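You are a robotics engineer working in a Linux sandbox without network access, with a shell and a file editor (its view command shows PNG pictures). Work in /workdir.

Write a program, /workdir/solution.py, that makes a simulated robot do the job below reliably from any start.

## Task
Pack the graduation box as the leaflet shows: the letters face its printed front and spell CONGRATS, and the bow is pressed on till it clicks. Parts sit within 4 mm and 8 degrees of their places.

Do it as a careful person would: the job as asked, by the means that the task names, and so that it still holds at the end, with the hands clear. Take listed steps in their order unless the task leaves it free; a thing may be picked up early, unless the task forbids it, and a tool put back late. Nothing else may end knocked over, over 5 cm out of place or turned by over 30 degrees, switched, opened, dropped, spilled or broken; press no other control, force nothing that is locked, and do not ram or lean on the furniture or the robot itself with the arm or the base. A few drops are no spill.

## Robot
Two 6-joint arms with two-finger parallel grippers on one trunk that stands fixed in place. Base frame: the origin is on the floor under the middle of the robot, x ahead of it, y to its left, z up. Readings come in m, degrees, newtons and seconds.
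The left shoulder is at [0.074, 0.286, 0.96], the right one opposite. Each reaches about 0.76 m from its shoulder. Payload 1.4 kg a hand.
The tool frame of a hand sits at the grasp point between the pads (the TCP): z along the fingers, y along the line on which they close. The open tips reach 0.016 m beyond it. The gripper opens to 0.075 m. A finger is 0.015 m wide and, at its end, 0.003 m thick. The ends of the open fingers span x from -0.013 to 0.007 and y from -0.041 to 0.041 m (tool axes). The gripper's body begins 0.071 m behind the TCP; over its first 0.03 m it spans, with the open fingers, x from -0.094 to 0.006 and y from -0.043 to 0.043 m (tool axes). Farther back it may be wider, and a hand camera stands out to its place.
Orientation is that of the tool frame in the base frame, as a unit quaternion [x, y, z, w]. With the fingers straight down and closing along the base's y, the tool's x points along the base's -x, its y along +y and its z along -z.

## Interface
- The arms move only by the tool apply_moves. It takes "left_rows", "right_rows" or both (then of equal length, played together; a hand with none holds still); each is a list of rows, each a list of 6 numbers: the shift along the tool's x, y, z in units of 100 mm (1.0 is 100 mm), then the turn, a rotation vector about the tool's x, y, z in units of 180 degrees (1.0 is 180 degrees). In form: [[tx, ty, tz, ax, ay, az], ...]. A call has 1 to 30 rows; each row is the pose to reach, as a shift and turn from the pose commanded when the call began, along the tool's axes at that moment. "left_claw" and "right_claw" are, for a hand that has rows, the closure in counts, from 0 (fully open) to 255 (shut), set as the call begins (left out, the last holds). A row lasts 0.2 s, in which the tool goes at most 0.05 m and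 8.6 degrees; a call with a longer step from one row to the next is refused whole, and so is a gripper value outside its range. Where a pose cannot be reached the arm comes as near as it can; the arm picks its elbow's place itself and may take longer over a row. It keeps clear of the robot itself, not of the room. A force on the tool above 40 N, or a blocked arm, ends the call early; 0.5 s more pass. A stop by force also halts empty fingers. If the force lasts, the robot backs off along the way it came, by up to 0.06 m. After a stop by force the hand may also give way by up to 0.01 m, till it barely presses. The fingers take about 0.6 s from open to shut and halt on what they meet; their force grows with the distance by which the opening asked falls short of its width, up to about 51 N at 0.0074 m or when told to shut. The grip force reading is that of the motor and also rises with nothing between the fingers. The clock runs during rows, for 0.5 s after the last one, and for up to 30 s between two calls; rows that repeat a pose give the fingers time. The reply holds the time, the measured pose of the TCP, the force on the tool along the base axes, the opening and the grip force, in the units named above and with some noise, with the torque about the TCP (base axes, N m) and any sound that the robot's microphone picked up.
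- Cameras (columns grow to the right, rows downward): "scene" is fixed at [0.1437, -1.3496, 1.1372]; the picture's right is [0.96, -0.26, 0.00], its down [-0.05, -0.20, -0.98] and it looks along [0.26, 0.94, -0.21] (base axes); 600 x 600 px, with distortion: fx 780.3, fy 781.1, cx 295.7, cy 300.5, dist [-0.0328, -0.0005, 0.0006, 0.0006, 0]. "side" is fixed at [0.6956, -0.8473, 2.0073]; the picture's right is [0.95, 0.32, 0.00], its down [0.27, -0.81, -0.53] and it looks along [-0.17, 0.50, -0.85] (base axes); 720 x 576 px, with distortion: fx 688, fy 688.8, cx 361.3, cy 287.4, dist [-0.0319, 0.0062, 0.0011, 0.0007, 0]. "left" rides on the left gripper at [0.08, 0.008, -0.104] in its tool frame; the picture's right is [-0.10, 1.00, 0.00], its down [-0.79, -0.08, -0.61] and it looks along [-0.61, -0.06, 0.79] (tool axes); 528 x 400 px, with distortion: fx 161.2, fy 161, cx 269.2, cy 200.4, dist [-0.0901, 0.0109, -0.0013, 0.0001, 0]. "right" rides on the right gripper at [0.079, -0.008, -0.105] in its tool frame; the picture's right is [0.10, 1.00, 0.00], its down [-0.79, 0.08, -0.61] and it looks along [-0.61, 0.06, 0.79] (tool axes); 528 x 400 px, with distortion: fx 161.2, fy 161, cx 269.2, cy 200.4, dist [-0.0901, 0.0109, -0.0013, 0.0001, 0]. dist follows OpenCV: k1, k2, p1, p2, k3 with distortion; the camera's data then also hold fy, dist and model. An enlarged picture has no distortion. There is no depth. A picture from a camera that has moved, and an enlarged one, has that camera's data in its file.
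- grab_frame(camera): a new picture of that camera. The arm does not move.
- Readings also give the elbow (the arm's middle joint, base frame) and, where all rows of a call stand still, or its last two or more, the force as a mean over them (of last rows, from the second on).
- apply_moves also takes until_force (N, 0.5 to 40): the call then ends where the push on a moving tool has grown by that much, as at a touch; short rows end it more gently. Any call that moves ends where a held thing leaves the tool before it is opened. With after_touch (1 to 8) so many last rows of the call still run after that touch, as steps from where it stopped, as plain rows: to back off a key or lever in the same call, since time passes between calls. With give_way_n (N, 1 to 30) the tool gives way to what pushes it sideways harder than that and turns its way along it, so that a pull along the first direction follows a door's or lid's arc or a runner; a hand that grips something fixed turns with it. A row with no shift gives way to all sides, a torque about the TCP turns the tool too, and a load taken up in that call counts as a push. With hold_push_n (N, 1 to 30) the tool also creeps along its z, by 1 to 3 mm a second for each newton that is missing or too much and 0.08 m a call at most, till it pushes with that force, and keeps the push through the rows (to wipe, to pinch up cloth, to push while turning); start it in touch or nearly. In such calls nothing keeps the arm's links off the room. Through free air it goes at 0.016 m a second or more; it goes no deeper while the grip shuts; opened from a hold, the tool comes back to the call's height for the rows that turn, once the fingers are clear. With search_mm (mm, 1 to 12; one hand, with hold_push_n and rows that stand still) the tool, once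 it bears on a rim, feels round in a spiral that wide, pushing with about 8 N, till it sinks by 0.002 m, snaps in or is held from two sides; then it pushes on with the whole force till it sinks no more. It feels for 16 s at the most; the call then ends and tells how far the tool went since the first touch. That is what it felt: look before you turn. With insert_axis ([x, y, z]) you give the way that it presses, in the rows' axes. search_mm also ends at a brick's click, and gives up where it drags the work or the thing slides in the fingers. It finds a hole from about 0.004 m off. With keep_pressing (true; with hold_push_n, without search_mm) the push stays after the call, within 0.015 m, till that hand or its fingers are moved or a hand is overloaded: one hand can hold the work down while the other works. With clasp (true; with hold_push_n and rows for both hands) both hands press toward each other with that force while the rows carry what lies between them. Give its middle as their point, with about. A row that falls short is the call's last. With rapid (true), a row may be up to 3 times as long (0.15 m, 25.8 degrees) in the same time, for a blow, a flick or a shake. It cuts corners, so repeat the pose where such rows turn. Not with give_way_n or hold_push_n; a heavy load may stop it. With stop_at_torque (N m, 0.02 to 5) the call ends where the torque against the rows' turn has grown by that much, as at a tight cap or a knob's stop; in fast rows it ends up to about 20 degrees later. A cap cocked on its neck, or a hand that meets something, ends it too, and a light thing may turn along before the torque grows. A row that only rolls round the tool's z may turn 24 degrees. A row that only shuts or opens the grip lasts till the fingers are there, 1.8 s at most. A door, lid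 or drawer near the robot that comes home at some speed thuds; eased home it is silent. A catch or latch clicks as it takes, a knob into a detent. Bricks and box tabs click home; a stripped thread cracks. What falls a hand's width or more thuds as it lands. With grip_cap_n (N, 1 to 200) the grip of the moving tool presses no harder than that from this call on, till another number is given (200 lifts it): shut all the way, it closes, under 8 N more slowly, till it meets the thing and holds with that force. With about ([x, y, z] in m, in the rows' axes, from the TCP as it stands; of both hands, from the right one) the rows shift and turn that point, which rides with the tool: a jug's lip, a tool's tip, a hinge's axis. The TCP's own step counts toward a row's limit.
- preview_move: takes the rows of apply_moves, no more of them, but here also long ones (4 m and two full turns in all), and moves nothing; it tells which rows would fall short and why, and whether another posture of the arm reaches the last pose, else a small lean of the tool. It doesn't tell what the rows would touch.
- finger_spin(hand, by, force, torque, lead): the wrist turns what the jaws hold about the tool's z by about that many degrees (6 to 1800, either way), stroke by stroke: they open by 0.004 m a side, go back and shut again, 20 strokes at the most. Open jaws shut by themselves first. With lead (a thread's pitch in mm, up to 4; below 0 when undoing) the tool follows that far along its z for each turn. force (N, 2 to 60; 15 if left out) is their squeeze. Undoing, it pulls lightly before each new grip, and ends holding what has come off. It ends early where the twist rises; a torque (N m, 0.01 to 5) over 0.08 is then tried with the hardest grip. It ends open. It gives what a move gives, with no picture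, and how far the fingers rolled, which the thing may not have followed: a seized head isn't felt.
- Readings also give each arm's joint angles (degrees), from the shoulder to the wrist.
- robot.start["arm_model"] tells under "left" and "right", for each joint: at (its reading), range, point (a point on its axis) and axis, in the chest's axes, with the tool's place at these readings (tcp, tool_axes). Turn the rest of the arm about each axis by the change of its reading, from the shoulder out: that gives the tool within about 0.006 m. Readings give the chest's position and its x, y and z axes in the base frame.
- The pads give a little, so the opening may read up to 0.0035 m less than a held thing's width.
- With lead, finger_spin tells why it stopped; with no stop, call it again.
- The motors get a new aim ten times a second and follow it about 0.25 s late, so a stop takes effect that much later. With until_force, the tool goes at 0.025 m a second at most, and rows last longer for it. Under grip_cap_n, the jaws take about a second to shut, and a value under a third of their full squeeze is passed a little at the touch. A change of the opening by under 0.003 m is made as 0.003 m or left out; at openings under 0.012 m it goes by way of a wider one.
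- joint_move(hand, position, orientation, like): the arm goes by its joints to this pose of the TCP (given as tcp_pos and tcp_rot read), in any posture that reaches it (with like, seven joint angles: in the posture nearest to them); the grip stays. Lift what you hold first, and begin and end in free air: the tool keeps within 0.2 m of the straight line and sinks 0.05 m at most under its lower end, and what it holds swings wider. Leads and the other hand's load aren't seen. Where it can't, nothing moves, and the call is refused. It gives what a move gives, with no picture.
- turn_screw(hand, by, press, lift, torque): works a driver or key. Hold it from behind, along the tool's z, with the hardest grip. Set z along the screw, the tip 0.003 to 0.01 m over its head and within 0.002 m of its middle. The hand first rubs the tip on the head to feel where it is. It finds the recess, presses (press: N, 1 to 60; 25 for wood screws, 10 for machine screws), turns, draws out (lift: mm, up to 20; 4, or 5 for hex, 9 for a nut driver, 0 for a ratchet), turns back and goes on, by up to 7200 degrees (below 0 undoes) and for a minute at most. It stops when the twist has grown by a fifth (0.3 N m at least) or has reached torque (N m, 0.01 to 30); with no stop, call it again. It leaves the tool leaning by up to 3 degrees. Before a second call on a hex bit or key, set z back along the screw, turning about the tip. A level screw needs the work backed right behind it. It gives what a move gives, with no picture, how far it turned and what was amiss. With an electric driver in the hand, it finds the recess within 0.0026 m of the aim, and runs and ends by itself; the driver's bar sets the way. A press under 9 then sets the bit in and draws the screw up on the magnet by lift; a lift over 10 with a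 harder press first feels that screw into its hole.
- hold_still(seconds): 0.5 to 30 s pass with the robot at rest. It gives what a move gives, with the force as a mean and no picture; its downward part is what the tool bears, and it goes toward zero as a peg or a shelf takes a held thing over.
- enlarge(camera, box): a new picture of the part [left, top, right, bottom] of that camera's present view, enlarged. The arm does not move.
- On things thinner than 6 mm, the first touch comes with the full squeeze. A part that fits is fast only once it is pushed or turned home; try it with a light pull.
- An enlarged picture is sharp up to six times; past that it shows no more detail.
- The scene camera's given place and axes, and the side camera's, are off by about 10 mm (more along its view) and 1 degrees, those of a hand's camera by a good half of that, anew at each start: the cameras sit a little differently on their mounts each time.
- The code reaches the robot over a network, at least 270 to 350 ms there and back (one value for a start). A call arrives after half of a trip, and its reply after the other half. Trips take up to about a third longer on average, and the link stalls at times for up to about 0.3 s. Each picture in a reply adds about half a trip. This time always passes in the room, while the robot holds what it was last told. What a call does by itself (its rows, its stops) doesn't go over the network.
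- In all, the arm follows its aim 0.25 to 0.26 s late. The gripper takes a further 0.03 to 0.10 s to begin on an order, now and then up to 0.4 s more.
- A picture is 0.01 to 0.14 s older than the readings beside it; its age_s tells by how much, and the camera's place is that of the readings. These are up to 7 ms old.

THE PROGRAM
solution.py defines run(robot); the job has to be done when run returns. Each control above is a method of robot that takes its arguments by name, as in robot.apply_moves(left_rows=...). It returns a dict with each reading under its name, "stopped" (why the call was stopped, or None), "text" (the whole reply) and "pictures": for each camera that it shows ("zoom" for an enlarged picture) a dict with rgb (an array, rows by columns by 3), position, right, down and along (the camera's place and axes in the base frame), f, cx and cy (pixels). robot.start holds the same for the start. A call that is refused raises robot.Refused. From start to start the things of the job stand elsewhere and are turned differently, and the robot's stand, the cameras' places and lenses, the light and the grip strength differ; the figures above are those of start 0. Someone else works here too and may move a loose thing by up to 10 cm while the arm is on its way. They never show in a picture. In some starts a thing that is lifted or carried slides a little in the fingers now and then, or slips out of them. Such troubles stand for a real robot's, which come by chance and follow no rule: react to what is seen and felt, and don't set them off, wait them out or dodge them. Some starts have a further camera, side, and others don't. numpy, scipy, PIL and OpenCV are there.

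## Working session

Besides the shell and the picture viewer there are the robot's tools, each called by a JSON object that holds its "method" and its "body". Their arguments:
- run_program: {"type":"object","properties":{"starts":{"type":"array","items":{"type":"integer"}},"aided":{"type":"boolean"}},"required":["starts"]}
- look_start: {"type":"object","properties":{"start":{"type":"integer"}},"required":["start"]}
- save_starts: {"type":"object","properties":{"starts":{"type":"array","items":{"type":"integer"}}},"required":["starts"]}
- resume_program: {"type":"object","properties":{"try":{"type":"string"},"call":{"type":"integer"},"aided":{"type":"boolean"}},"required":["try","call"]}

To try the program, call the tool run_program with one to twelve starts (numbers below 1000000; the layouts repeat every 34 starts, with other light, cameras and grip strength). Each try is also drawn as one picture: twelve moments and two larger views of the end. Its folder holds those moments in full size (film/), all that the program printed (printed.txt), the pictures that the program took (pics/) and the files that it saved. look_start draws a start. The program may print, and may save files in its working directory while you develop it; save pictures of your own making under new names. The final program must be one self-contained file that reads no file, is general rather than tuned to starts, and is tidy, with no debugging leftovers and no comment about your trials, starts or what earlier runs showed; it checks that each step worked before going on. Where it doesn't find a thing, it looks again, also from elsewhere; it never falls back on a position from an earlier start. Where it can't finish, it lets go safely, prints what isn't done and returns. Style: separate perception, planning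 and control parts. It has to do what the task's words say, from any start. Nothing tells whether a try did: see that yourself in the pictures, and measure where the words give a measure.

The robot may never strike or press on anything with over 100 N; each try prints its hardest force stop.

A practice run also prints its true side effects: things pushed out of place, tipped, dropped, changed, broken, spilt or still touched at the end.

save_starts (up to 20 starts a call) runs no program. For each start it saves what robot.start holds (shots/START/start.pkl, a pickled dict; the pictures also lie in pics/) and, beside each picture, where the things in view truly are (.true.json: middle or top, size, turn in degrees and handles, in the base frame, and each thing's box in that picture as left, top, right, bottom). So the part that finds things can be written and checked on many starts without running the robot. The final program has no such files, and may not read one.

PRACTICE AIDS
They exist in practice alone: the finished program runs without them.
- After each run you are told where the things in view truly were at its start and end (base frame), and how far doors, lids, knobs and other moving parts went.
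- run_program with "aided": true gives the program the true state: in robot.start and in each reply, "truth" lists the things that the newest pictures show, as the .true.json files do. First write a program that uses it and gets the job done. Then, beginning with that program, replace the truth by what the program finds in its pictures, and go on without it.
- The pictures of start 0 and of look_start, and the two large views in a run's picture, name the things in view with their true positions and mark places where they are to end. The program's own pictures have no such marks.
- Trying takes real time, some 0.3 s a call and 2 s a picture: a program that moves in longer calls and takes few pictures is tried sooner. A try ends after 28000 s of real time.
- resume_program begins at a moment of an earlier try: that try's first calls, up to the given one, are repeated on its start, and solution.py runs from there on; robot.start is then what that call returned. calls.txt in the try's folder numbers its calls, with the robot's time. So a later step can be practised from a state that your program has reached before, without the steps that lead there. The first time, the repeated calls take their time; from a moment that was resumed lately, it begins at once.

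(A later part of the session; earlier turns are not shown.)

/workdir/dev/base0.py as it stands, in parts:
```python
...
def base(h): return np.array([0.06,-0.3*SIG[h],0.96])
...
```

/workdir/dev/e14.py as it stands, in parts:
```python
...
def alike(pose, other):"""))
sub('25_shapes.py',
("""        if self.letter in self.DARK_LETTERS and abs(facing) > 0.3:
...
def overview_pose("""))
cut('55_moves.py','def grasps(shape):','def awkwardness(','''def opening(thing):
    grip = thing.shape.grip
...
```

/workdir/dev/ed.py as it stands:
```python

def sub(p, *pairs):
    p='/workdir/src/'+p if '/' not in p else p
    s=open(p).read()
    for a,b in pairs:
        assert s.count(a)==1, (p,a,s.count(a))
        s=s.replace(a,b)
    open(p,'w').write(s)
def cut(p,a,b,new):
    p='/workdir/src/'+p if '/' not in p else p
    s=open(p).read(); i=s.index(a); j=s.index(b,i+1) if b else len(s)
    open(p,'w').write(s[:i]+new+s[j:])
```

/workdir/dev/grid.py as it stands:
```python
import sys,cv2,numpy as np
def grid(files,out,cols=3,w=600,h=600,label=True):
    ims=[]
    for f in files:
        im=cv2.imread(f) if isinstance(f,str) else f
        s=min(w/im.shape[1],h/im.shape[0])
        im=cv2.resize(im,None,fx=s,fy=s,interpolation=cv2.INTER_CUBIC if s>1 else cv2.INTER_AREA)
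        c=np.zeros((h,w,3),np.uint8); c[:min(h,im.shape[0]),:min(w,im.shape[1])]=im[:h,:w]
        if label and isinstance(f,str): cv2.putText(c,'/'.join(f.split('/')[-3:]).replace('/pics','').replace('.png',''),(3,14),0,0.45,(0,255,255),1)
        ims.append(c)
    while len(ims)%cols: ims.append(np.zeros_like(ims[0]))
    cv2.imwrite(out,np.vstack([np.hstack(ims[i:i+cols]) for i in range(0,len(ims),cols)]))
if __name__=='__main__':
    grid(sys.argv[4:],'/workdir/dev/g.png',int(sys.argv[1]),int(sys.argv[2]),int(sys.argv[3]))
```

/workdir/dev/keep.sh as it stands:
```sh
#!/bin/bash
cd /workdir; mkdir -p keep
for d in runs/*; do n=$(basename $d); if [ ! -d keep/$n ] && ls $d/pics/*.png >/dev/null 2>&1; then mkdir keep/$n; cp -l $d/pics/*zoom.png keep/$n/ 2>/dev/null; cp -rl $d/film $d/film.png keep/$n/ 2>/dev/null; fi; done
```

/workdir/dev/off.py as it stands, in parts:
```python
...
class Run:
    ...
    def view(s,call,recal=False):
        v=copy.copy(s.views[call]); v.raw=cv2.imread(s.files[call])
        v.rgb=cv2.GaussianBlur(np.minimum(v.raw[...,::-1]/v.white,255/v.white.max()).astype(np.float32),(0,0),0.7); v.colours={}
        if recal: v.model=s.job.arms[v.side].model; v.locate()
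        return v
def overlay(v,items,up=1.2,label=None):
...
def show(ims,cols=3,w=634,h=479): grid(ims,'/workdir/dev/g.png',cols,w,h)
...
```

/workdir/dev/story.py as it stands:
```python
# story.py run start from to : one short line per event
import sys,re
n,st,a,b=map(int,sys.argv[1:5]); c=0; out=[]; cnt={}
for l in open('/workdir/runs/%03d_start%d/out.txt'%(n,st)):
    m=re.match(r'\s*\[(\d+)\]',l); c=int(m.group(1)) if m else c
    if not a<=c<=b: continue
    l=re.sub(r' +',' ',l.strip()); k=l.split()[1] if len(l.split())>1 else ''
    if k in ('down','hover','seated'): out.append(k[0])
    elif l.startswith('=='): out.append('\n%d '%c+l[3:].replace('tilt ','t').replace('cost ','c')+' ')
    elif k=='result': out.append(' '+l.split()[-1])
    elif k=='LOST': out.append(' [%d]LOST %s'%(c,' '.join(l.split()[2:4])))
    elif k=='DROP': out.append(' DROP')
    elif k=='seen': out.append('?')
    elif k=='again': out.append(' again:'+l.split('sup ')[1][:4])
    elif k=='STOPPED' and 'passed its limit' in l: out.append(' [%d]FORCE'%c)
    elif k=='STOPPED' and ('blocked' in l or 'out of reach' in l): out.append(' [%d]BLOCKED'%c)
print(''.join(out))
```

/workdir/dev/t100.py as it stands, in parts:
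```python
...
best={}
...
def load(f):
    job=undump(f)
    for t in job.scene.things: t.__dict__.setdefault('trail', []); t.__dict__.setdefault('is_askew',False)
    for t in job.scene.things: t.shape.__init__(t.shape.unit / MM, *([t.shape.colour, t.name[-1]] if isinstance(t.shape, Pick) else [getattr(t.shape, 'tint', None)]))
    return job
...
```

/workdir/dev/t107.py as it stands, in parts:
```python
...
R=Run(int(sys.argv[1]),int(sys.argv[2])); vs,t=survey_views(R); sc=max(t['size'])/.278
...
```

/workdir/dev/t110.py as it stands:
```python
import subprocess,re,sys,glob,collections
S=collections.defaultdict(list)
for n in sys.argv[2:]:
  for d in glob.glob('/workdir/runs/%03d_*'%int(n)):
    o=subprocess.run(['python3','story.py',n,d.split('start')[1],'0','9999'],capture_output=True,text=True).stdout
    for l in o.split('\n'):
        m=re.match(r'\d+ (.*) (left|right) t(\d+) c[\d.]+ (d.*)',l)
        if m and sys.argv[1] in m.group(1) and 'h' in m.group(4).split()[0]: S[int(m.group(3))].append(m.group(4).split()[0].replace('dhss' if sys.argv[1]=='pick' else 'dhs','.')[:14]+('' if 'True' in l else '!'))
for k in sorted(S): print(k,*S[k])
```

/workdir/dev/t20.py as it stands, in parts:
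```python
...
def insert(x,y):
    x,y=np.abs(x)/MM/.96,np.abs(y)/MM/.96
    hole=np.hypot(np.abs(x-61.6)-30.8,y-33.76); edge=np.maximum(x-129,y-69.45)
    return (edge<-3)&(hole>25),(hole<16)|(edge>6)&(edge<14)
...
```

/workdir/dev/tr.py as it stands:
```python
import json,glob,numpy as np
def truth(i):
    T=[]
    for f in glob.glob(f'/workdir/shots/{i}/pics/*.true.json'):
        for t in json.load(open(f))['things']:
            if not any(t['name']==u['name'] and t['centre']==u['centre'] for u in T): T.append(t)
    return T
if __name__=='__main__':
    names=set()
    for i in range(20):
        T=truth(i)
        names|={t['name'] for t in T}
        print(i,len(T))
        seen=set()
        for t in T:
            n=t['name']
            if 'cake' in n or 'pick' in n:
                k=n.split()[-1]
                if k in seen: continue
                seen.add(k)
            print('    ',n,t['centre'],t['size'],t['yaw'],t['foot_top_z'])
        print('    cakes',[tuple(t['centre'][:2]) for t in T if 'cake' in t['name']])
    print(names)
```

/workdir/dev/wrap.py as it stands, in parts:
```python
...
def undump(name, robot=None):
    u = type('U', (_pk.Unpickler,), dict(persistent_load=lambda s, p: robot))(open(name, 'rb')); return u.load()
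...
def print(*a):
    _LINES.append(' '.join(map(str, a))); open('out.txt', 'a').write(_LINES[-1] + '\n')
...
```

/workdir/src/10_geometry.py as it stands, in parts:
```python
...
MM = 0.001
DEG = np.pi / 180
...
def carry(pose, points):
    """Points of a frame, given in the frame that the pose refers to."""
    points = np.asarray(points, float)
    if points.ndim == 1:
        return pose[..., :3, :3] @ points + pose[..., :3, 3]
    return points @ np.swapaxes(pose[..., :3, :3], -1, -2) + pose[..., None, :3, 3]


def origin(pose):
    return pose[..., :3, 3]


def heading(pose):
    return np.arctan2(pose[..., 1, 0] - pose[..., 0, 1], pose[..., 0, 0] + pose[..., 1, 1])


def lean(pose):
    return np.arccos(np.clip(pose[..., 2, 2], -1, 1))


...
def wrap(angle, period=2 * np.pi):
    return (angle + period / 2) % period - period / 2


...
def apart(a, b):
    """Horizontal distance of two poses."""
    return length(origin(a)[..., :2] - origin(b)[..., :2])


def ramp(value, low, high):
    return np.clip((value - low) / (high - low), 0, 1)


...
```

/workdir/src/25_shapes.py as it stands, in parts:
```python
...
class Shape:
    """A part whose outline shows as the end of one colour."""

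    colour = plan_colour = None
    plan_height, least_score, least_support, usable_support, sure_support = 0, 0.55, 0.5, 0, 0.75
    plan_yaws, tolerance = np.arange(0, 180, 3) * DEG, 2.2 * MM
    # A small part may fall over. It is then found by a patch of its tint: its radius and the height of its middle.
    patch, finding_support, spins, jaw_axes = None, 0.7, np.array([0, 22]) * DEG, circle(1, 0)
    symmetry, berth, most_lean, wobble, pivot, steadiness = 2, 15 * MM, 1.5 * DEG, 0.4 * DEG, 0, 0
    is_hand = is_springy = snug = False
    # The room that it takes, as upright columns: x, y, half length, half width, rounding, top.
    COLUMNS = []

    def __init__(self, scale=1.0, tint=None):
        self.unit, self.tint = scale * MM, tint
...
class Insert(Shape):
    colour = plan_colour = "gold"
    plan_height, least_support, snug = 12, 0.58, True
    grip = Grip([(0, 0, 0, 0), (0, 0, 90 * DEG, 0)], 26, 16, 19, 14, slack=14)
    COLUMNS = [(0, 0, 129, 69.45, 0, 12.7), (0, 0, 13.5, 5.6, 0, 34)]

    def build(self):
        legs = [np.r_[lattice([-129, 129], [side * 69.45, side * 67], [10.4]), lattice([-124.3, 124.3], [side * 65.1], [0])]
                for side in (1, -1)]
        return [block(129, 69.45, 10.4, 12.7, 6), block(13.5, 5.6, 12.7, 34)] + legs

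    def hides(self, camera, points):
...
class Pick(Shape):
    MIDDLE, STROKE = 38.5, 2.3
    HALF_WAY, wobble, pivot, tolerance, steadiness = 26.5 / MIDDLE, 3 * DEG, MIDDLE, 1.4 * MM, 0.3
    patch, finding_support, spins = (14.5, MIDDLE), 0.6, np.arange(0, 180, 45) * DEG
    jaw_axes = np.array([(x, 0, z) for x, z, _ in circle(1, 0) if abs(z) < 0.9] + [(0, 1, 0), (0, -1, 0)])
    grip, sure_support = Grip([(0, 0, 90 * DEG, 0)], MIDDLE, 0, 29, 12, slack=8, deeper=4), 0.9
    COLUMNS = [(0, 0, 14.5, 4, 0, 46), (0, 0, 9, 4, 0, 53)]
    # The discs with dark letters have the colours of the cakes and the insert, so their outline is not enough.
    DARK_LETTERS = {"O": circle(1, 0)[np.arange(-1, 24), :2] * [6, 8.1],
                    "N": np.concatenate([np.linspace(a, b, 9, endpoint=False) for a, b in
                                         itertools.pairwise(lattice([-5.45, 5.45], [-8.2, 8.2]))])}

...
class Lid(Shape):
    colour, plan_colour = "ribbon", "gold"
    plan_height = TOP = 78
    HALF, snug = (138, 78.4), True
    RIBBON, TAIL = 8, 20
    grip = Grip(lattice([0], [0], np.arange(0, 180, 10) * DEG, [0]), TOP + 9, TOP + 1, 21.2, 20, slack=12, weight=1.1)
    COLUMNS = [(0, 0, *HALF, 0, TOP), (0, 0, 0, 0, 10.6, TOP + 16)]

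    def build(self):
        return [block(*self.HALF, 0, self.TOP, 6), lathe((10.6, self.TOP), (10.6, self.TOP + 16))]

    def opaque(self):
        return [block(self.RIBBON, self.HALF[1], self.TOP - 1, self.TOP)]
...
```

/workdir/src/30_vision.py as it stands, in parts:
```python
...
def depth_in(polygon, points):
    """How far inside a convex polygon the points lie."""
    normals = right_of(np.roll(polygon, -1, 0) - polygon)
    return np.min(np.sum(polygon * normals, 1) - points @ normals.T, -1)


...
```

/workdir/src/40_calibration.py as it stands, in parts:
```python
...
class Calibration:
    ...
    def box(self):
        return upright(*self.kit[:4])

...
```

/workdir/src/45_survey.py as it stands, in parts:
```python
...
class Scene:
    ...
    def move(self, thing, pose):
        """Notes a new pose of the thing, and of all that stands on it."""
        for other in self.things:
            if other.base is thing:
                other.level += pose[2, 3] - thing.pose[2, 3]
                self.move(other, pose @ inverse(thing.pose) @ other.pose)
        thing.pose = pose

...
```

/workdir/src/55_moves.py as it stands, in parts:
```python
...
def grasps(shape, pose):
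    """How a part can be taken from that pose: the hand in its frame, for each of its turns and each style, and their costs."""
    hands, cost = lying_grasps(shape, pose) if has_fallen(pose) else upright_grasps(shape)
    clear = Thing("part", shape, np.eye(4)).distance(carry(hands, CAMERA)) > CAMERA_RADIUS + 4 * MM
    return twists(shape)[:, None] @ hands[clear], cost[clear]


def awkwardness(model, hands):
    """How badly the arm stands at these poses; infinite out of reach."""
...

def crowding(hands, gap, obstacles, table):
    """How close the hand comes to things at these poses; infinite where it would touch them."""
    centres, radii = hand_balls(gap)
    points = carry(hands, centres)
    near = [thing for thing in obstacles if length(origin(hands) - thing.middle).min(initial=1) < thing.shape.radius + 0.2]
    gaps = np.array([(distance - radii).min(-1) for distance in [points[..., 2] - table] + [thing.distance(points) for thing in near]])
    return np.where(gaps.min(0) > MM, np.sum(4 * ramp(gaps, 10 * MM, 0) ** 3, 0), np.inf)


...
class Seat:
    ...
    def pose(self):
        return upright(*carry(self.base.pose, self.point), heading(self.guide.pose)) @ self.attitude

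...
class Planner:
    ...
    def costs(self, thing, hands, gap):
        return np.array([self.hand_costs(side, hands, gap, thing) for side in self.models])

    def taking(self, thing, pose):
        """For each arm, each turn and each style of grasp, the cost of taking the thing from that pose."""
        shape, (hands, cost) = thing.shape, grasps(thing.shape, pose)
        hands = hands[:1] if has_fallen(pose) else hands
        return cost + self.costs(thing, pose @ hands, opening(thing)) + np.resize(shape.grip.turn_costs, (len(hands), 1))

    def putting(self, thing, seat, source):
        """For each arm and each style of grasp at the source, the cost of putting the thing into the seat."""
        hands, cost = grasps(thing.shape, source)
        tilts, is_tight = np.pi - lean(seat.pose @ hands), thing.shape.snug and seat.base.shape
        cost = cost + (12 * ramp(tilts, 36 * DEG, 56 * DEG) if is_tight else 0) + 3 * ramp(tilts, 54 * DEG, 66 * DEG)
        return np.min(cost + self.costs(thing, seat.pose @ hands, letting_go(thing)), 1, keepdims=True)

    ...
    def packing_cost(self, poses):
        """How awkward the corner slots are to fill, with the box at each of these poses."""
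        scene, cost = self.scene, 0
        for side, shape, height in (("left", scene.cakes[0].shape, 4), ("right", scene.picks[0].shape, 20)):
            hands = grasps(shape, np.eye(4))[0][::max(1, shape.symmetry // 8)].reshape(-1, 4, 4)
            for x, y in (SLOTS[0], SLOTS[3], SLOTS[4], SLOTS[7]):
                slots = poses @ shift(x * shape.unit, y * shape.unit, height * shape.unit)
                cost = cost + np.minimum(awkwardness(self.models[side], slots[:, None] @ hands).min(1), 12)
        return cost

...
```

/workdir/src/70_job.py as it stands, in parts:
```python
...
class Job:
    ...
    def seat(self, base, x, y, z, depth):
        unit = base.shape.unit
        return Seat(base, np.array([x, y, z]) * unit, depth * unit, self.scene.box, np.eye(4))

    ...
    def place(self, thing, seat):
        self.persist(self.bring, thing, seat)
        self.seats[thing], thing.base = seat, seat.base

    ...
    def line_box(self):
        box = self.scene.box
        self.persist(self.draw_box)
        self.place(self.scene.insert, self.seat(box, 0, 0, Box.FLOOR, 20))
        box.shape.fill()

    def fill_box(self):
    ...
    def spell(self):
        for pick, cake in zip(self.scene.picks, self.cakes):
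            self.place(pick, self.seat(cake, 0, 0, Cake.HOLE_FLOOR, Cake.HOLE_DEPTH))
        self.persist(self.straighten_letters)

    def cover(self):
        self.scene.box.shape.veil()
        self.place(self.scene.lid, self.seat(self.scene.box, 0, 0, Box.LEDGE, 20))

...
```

```bash
cd /workdir/dev && cat t100.py | head -30; cat t104.py; python3 t110.py pick 62 63 64 66 2>&1 | tail -20
```

```text
from off import *
import re
# first snapshot of every layout
best={}
for d in sorted(glob.glob('/workdir/runs/0[3-6]*')):
    st=int(d.split('start')[1]); fs=glob.glob(d+'/job[0-9]*.pkl')
    if not fs: continue
    f=min(fs,key=lambda f:int(re.findall(r'job(\d+)',f)[0]))
    if int(re.findall(r'job(\d+)',f)[0])<100: best[st%34]=f
def load(f):
    job=undump(f)
    for t in job.scene.things: t.__dict__.setdefault('trail', []); t.__dict__.setdefault('is_askew',False)
    for t in job.scene.things: t.shape.__init__(t.shape.unit / MM, *([t.shape.colour, t.name[-1]] if isinstance(t.shape, Pick) else [getattr(t.shape, 'tint', None)]))
    return job
if __name__=='__main__':
  for st,f in sorted(best.items()):
    job=load(f); sc=job.scene; P=job.planner; box=sc.box
    box.pose=P.packing_places()[0][0]
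    for t in sc.cakes+sc.picks+[sc.insert]: sc.things.remove(t)
    seat=job.seat(box,0,0,Box.LEDGE,20); mv=P.transfer(sc.lid,seat); tk=P.taking(sc.lid,sc.lid.pose)
    r=[length((origin(sc.lid.pose)-m.base)[:2]) for m in P.models.values()]
    rb=[length((origin(sc.bow.pose)-m.base)[:2]) for m in P.models.values()]
    print(st,f[14:17],'lid',origin(sc.lid.pose)[:2],'yaw %d'%(heading(sc.lid.pose)/DEG),'r',np.array(r),'take %.1f'%tk.min(),mv.side,'cost %.1f tilt %d'%(mv.cost,(np.pi-lean(mv.grasp))/DEG),'bow r %.2f'%min(rb))
from t100 import *
for st,f in sorted(best.items()):
  job=load(f); sc=job.scene; P=job.planner; box=sc.box; out=[]; t0=time.time()
  for k in range(4):
    out.append('(%.2f %.2f %d)'%(*origin(box.pose)[:2],wrap(heading(box.pose)+np.pi/2,np.pi)/DEG))
    G=P.packing_places()
    if not len(G): break
    for i,goal in enumerate(G[:12]):
      way=P.in_the_way(box,goal)
      for t in way: mv=P.stopover(t,P.table_seats(t,P.swept(box,goal))); t.pose=mv.seat.pose; out.append('%s:%.0f'%(t.name[:3],mv.cost))
      c=P.drag(box,goal).cost; out.append('drag%d %.0f'%(i,c))
      if np.isfinite(c): box.pose=goal; break
  print(st,*out,'cakes %.0f'%max(P.taking(c,c.pose).min() for c in sc.cakes),'picks %.0f'%max(P.taking(c,c.pose).min() for c in sc.picks),'%.0fs'%(time.time()-t0))
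4 . dhhss . . dhhhss . . dhhhss
8 . . . .
12 dhhss . dhhhss .
16 . dhhhhss dhhhss .
20 . . dhhhss dhhss . dhhhhss
24 . dhhhss . dhhhss
28 dhhss dhhss . . . dhhss dhhhhhhhhss! .
32 dhhshhhhss . dhhshss
36 dhhhss
40 dhhshhshhhsh! dhhhhss dhhhss .
44 . dhhss! dhhhss! .
48 dhhss
52 dhhss dhhss
54 dhhhshsshhhshs! dhhhhshhhshhsh!
```

```bash
cd /workdir/dev && cat > t122.py <<'E'
from t100 import *
for st,f in sorted(best.items()):
  job=load(f); sc=job.scene; P=job.planner; box=sc.box
  def mt(p):
    c=P.taking(p,p.pose); h=grasps(p.shape,p.pose)[0]; t=np.broadcast_to(180-lean(h)/DEG,c.shape); return int(t[c<8].min(initial=99))
  print(st,'rack',origin(sc.rack.pose)[:2],'%d'%(wrap(heading(sc.rack.pose)-np.pi/2,np.pi)/DEG),[mt(p) for p in sc.picks],'ins',origin(sc.insert.pose)[:2],'lid',origin(sc.lid.pose)[:2],'box',origin(box.pose)[:2],'edge %.2f'%sc.outline[:,0].min())
E
python3 t122.py
```

```text
0 rack [ 0.466 -0.347] 9 [4, 4, 4, 4, 4, 4, 4, 4] ins [ 0.721 -0.392] lid [0.559 0.424] box [ 0.522 -0.015] edge 0.25
1 rack [ 0.481 -0.278] -3 [4, 4, 4, 4, 4, 4, 4, 4] ins [ 0.622 -0.341] lid [0.73  0.349] box [0.507 0.028] edge 0.27
2 rack [ 0.46  -0.266] -5 [4, 4, 4, 4, 4, 4, 4, 4] ins [ 0.733 -0.425] lid [0.736 0.37 ] box [ 0.635 -0.003] edge 0.30
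3 rack [ 0.415 -0.302] 0 [4, 4, 4, 4, 4, 4, 4, 4] ins [ 0.673 -0.422] lid [0.694 0.352] box [ 0.538 -0.021] edge 0.28
4 rack [ 0.343 -0.344] -12 [4, 4, 4, 4, 4, 4, 4, 4] ins [ 0.613 -0.512] lid [0.622 0.28 ] box [ 0.499 -0.105] edge 0.22
5 rack [ 0.508 -0.227] -5 [4, 4, 4, 4, 4, 4, 4, 4] ins [ 0.724 -0.308] lid [0.703 0.496] box [0.632 0.032] edge 0.35
6 rack [ 0.373 -0.317] 0 [4, 4, 4, 4, 4, 4, 4, 4] ins [ 0.619 -0.41 ] lid [0.667 0.367] box [ 0.589 -0.058] edge 0.28
7 rack [ 0.424 -0.296] 3 [4, 4, 4, 4, 4, 4, 4, 4] ins [ 0.589 -0.446] lid [0.613 0.256] box [ 0.638 -0.089] edge 0.31
8 rack [ 0.427 -0.356] -12 [4, 4, 4, 4, 4, 4, 4, 4] ins [ 0.673 -0.401] lid [0.601 0.265] box [ 0.589 -0.077] edge 0.29
9 rack [ 0.487 -0.191] -18 [4, 4, 4, 4, 4, 4, 4, 4] ins [ 0.751 -0.275] lid [0.677 0.534] box [0.586 0.103] edge 0.35
10 rack [ 0.451 -0.308] -9 [4, 4, 4, 4, 4, 4, 4, 4] ins [ 0.721 -0.341] lid [0.691 0.4  ] box [ 0.598 -0.028] edge 0.26
11 rack [ 0.379 -0.293] 15 [4, 4, 4, 4, 4, 4, 4, 4] ins [ 0.697 -0.374] lid [0.592 0.358] box [ 0.597 -0.036] edge 0.27
12 rack [ 0.301 -0.413] -27 [4, 4, 4, 4, 4, 4, 4, 4] ins [ 0.598 -0.407] lid [0.547 0.232] box [ 0.423 -0.091] edge 0.15
13 rack [ 0.31  -0.299] -12 [4, 4, 4, 4, 4, 4, 4, 4] ins [ 0.511 -0.44 ] lid [0.586 0.316] box [ 0.439 -0.051] edge 0.20
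14 rack [ 0.412 -0.299] 15 [4, 4, 4, 4, 4, 4, 4, 4] ins [ 0.727 -0.395] lid [0.767 0.328] box [ 0.543 -0.023] edge 0.31
15 rack [ 0.511 -0.314] -12 [4, 4, 4, 4, 4, 4, 4, 4] ins [ 0.778 -0.281] lid [0.61  0.362] box [0.586 0.037] edge 0.30
16 rack [ 0.427 -0.281] 15 [4, 4, 4, 4, 4, 4, 4, 4] ins [ 0.646 -0.299] lid [0.571 0.343] box [0.582 0.023] edge 0.27
17 rack [ 0.508 -0.272] 24 [4, 4, 4, 4, 4, 4, 4, 4] ins [ 0.67  -0.338] lid [0.684 0.403] box [ 0.606 -0.003] edge 0.31
19 rack [ 0.505 -0.227] 6 [4, 4, 4, 4, 4, 4, 4, 4] ins [ 0.652 -0.239] lid [0.703 0.446] box [0.607 0.053] edge 0.33
```

```bash
cd /workdir/dev && python3 - <<'E'
from ed import *
sub('55_moves.py',
("""        tilts, is_tight = np.pi - lean(seat.pose @ hands), thing.shape.snug and seat.base.shape
        cost = cost + (12 * ramp(tilts, 36 * DEG, 56 * DEG) if is_tight else 0) + 3 * ramp(tilts, 54 * DEG, 66 * DEG)
""","""        tilts = np.pi - lean(seat.pose @ hands)
        cost = cost + bool(seat.base.shape) * blindness(thing.shape, tilts) + 3 * ramp(tilts, 54 * DEG, 66 * DEG)
"""),
("""def crowding(hands""","""def blindness(shape, tilts):
    \"\"\"The cost of seating a part that the camera sees too much from the side to tell how far away it is.\"\"\"
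    return 12 * ramp(tilts - shape.blind_tilt, 0, 20 * DEG)


def crowding(hands"""),
("""                cost = cost + np.minimum(awkwardness(self.models[side], slots[:, None] @ hands).min(1), 12)
""","""                costs = awkwardness(self.models[side], slots[:, None] @ hands) + blindness(shape, np.pi - lean(hands))
                cost = cost + 12 * np.tanh(costs.min(1) / 12)
"""))
sub('25_shapes.py',
("""    plan_yaws, tolerance = np.arange(0, 180, 3) * DEG, 2.2 * MM
""","""    plan_yaws, tolerance, blind_tilt = np.arange(0, 180, 3) * DEG, 2.2 * MM, 90 * DEG
"""),
("""    plan_height, least_support, snug = 12, 0.58, True
""","""    plan_height, least_support, snug, blind_tilt = 12, 0.58, True, 36 * DEG
"""),
("""    HALF, snug = (138, 78.4), True
""","""    HALF, snug, blind_tilt = (138, 78.4), True, 36 * DEG
"""),
("""    HALF_WAY, wobble, pivot, tolerance, steadiness = 26.5 / MIDDLE, 3 * DEG, MIDDLE, 1.4 * MM, 0.3
""","""    HALF_WAY, wobble, pivot, steadiness = 26.5 / MIDDLE, 3 * DEG, MIDDLE, 0.3
    tolerance, blind_tilt = 1.4 * MM, 28 * DEG
"""))
E
cat > t123.py <<'E'
# kinematic dry run of the whole job on all known layouts
from t100 import *
OUT=[]
class FakeHand:
    def __init__(s,job,side): s.job=job; s.scene=job.scene; s.side=side; s.load=None; s.arm=job.arms[side]
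    def park(s): pass
    def rise(s): pass
    def take(s,thing,grasp): s.load=thing; thing.base=None; s.grasp=grasp
    def put(s,seat):
        t=s.load; s.load=None; d=apart(t.pose,seat.pose); s.scene.move(t,seat.pose); t.level=seat.pose[2,3]; t.base=seat.base if seat.base.shape else None
        if not t.base: OUT[-1]+='>tbl%d/%d'%(d*100,depth_in(s.scene.outline,origin(t.pose)[:2])*100)
        return True
    def drag(s,thing,grasp,step): s.scene.move(thing,thing.pose@step); OUT[-1]+='(%.2f,%.2f,%d)'%(*origin(thing.pose)[:2],wrap(heading(thing.pose)+np.pi/2,np.pi)/DEG)
    def tow(s,thing,path,end): thing.pose=end; OUT.append('TOW')
def note2(kind,thing,a,b):
    if kind=='move':
        t=(np.pi-lean(a.grasp))/DEG; nm=thing.name[-1] if 'pick' in thing.name else thing.name[:1] if 'cake' in thing.name else thing.name[:3]
        OUT.append(nm+("'" if (a.side=='left')==('pick' in thing.name) else '')+('%d/%.0f'%(round(t),a.cost) if t>29 or a.cost>10 else ''))
import off; off.note=note2
for st,f in sorted(best.items()):
  if len(sys.argv)>1 and str(st) not in sys.argv[1:]: continue
  job=load(f); OUT.clear(); t0=time.time(); job.__dict__.update(seats={},cakes=[],destination=None,active=None)
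  job.hands={s:FakeHand(job,s) for s in job.arms}; job.straighten_letters=lambda:True
  try:
    job.line_box(); job.fill_box(); job.spell(); job.cover(); job.place(job.scene.bow,job.seat(job.scene.lid,0,0,Lid.TOP+2,14))
  except Trouble as e: OUT.append('TROUBLE %s'%e)
  print(st,*OUT,'%.0fs'%(time.time()-t0),flush=True)
E
(python3 t123.py 0 1 2 3 4 5 6 7 8 9 > a.txt &  python3 t123.py 10 11 12 13 14 15 16 17 19 > b.txt; wait); cat a.txt b.txt
```

```text
0 r>tbl24/16 l'>tbl19/6 bow>tbl49/10 box'(0.42,-0.02,17) ins'44/10 c l' r l32/2 l40/3 r l52/6 c C O N G R A T S lid bow 12s
1 l>tbl24/21 bow'>tbl26/10 box'(0.43,-0.00,23) ins'32/2 c l r l l r44/4 l c C O N G R A T S lid52/5>tbl27/18 lid bow' 11s
2 l>tbl22/11 box'(0.48,-0.00,7) TOW ins' c l r l l36/2 r32/2 l c C O N G R A T S lid54/7>tbl22/14 lid bow' 13s
3 r>tbl21/16 bow'>tbl35/4 box'(0.44,-0.02,16) ins'48/8>tbl12/22 ins' c l r l36/2 l r l44/5 c54/8 C O N G R A T S lid40/8 bow' 10s
4 ins'36/3 c' l'36/2 r' l'40/4 l r'40/3 l40/4 c40/4 C O N G R A T S lid36/3 bow' 5s
5 bow>tbl36/7 box(0.57,0.03,33) ins'54/12>tbl23/10 ins'32/5 c l32/3 r40/3 l48/6 l r l40/4 c54/8 C C' O40/12 N40/12 G40/13 R A T S lid54/8>tbl22/10 lid36/3 bow36/2 9s
6 l>tbl15/11 l'>tbl20/18 bow'>tbl48/8 box'(0.45,-0.06,3) ins' c l' r32/2 l40/3 l r l c32/2 C O N G R A T S lid36/4 bow' 13s
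7 c>tbl25/5 l'>tbl53/7 bow'>tbl36/5 box'(0.50,-0.06,27) ins' c48/5 l' r l l'36/2 r'32/3 l c C O N G R A T S lid36/3 bow' 10s
8 c>tbl37/11 l'>tbl60/4 box'(0.43,-0.08,5) ins'36/4 c l' r32/2 l' l r l c32/2 C O N G R A T S lid32/2 TROUBLE the bow is out of reach 10s
9 c>tbl8/7 bow>tbl43/5 box(0.47,0.10,1) ins'56/13>tbl18/19 ins'36/3 c l r32/2 l l r56/11 l c C C' O O' N' G R R' A T S lid52/6>tbl17/19 lid bow 13s
10 c>tbl17/9 bow'>tbl22/6 box'(0.44,-0.03,1) ins'48/8>tbl16/14 ins'36/4 c l r l32/2 l r l32/4 c C O N G R A T S lid40/7 bow' 10s
11 l>tbl29/15 l'>tbl20/18 bow'>tbl48/8 box'(0.44,-0.04,34) ins'48/6>tbl28/11 ins' c l' r l36/2 l r l c32/2 C O N G R A T S lid bow' 15s
12 ins' c l' r' l' l r l c32/2 C O N G R A T S lid bow' 5s
13 ins' c l r' l' l r l'40/3 c32/2 C O N G R A T S lid bow' 6s
14 c>tbl24/10 r>tbl38/6 bow'>tbl42/5 box'(0.44,-0.02,9) ins'48/8>tbl17/26 ins' c l r l36/2 l r l c C O N G R A T S lid62/11>tbl25/18 lid bow' 12s
15 c>tbl29/13 l>tbl41/4 bow'>tbl14/4 box(0.49,-0.05,14) TOW ins'36/8 c l32/3 r36/3 l48/4 l r l54/9 c40/4 C O N G R A T S lid36/3 bow' 11s
16 c>tbl44/11 l>tbl51/4 bow'>tbl51/6 box'(0.42,-0.01,8) ins'36/3 c l r l32/2 l r l c C O N G R A T S lid bow' 8s
17 l>tbl16/12 bow'>tbl41/4 box'(0.49,-0.00,11) ins'36/3 c l r l36/3 l r l56/11 c C O N G R A T S lid36/5 bow' 11s
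19 l>tbl21/16 box(0.51,0.05,13) ins'36/3 c l r l36/2 l r l c C C' O O' N G R A T S lid44/10 TROUBLE the bow is out of reach 8s
```

```bash
cd /workdir/dev && grep -c "== box" ../runs/06[2-6]*/out.txt | tr '\n' ' '; cat > mp.py <<'E'
import cv2,numpy as np
from off import *
def draw_map(sc,label='',k=620):
    im=np.full((int(0.75*k),int(1.3*k),3),255,np.uint8); f=lambda p:np.round(np.c_[(0.65-p[...,1].ravel())*k,(0.9-p[...,0].ravel())*k]).astype(np.int32)
    cv2.polylines(im,[f(sc.outline)],True,(160,160,160),1)
    for t in sc.things:
        p=carry(t.pose,t.shape.footprint); cv2.polylines(im,[cv2.convexHull(f(p))],True,(0,0,200) if t.name=='bow' else (0,0,0),1); cv2.putText(im,t.name[-1] if 'pick' in t.name else t.name[:3],tuple(f(origin(t.pose))[0]-[8,-3]),0,0.35,(200,0,0),1)
    cv2.putText(im,label,(5,18),0,0.6,(0,0,0),1); return im
E
python3 - <<'E'
s=open('/workdir/dev/t123.py').read()
s=s.replace("import off; off.note=note2","import off; off.note=note2\nfrom mp import draw_map\nIMS=[]").replace("  try:\n","  IMS.append(draw_map(job.scene,str(st)))\n  try:\n").replace("  print(st,","  IMS.append(draw_map(job.scene,str(st)))\n  print(st,")+"if len(IMS)<9: show(IMS,2,806,465)\n"
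open('/workdir/dev/t123.py','w').write(s)
E
python3 t123.py 5 8 19 >/dev/null
```

```text
../runs/062_start12/out.txt:0 ../runs/062_start13/out.txt:0 ../runs/062_start16/out.txt:1 ../runs/062_start8/out.txt:0 ../runs/063_start0/out.txt:0 ../runs/063_start12/out.txt:0 ../runs/063_start14/out.txt:0 ../runs/063_start42/out.txt:1 ../runs/064_start14/out.txt:0 ../runs/064_start15/out.txt:1 ../runs/064_start2/out.txt:1 ../runs/064_start9/out.txt:2 ../runs/065_start14/out.txt:0 ../runs/066_start17/out.txt:0 ../runs/066_start19/out.txt:1 ../runs/066_start9/out.txt:1 
```

View /workdir/dev/g.png

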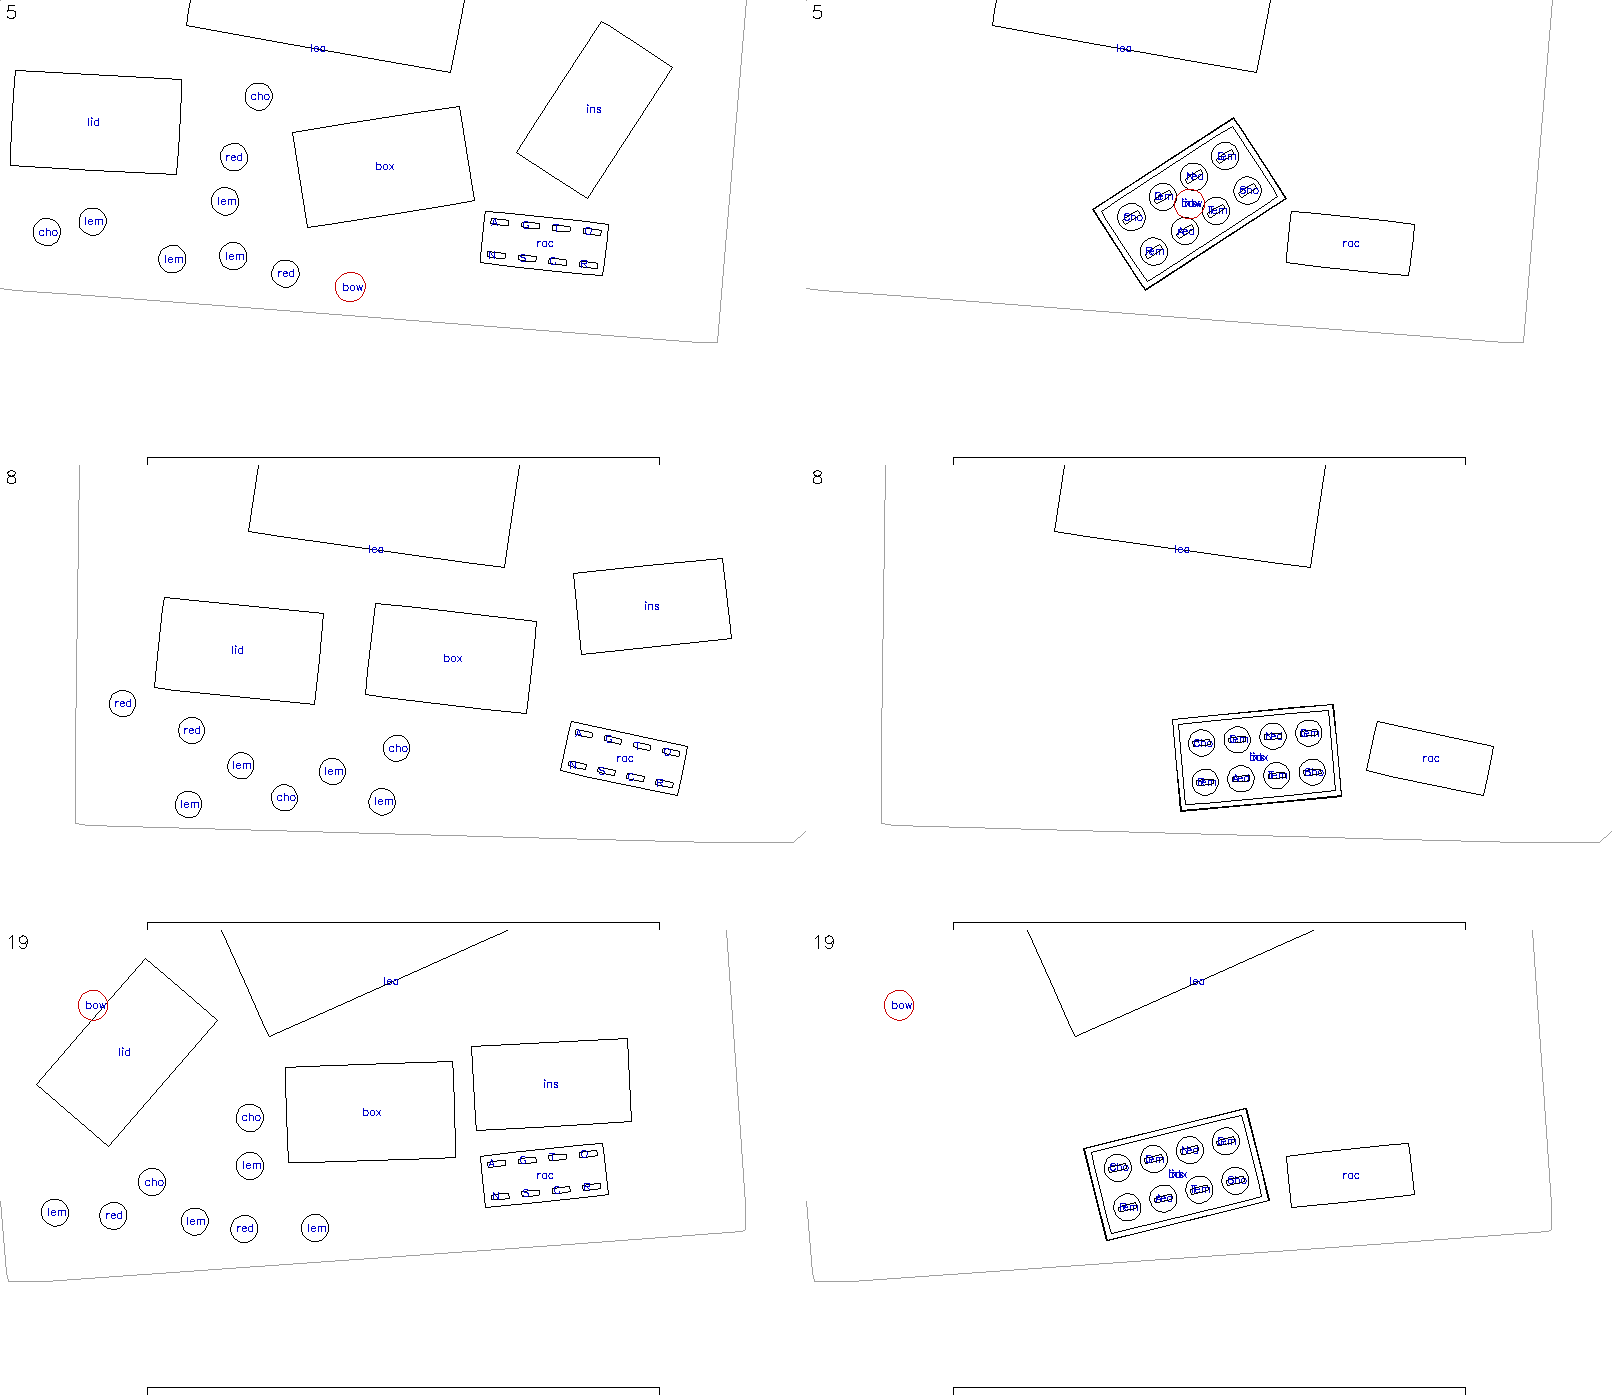

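```bash
cd /workdir/dev && cat t107.py t106.py; cat t56.py | head -20; cat > t124.py <<'E'
from off import *
import re
n,st=int(sys.argv[1]),int(sys.argv[2]); R=Run(n,st)
f=min(glob.glob(R.d+'/job[0-9]*.pkl'),key=lambda f:int(re.findall(r'job(\d+)',f)[0])); R.job=job=undump(f); sc=job.scene
V=[R.view(v.call,True) for v in job.views]
show([overlay(v,[(t.shape,t.pose) for t in (sc.lid,sc.bow)],1.0) for v in V[:8]],4,528,400)
E
python3 t124.py 66 19
```

```text
from t56 import *
R=Run(int(sys.argv[1]),int(sys.argv[2])); vs,t=survey_views(R); sc=max(t['size'])/.278
S=object.__new__(Scene)
try: S.__init__(vs,upright(*t['centre'][:2],t['foot_top_z'][0],t['yaw']*DEG),sc,[0,0,.96])
except Trouble as e: print(e)
print([(th.name,origin(th.pose)[:2].round(2)) for th in S.things[:5]], S.outline.min(0))
clear=clear_of(S.things[:5],.012)
for e in S.round_things(vs,lambda s:clear(s)&(depth_in(S.outline,s)>.01),30)[:13]: print('%.2f %.2f'%(e.score,e.icing),np.round(e.tint,2),origin(e.pose)[:2])
show([overlay(v,[],0.6) for v in vs],5,316,240)
from t100 import *
for st,f in sorted(best.items()):
    n=int(f[14:17]); s=int(f.split('start')[1].split('/')[0])
    R,V,cal=survey(n,s); sc=R.job.scene
    S=Scene(V,sc.box.pose,sc.scale,[0,0,.96])
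    print(st,'%.0f'%max(min(length(c.middle-o.middle)/MM for o in sc.cakes if o.name==c.name) for c in S.cakes),'%.0f'%(length(S.bow.middle-sc.bow.middle)/MM),'leaf x %.2f cake x %.2f'%(S.leaflet.pose[0,3],max(c.middle[0] for c in S.cakes)),end=' | ')
# redo the survey offline from a run's views
from off import *
def survey_views(R):
    calls=[c for c in sorted(R.views)]; L={e[0]:e for e in R.log}; an=[e[0] for e in R.log if e[1]=='joint_move'][:2]
    cs=[c for a in an for c in [c for c in calls if c>a][:5]]
    vs=[R.view(c) for c in cs]
    for v in vs: v.locate()
    return vs,[t for t in L[cs[-1]][3]['truth'] if 'box' in t['name']][0]
if __name__=='__main__':
    R=Run(int(sys.argv[1]),int(sys.argv[2])); vs,t=survey_views(R); sc=t['size'][1]/.278 if t['size'][1]>.2 else t['size'][0]/.278
    S=object.__new__(Scene)
    try: S.__init__(vs,upright(*t['centre'][:2],t['foot_top_z'][0],t['yaw']*DEG),sc,[0,0,.96])
    except Trouble as e: print(e)
    for th in S.things: print(th.name,origin(th.pose),heading(th.pose)/DEG)
    clear=clear_of(S.things[:5],.012)
    for e in S.round_things(vs,lambda s:clear(s)&(depth_in(S.outline,s)>.01),30): print('%.2f %.2f'%e[:2],e[2],origin(e[3]))
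```

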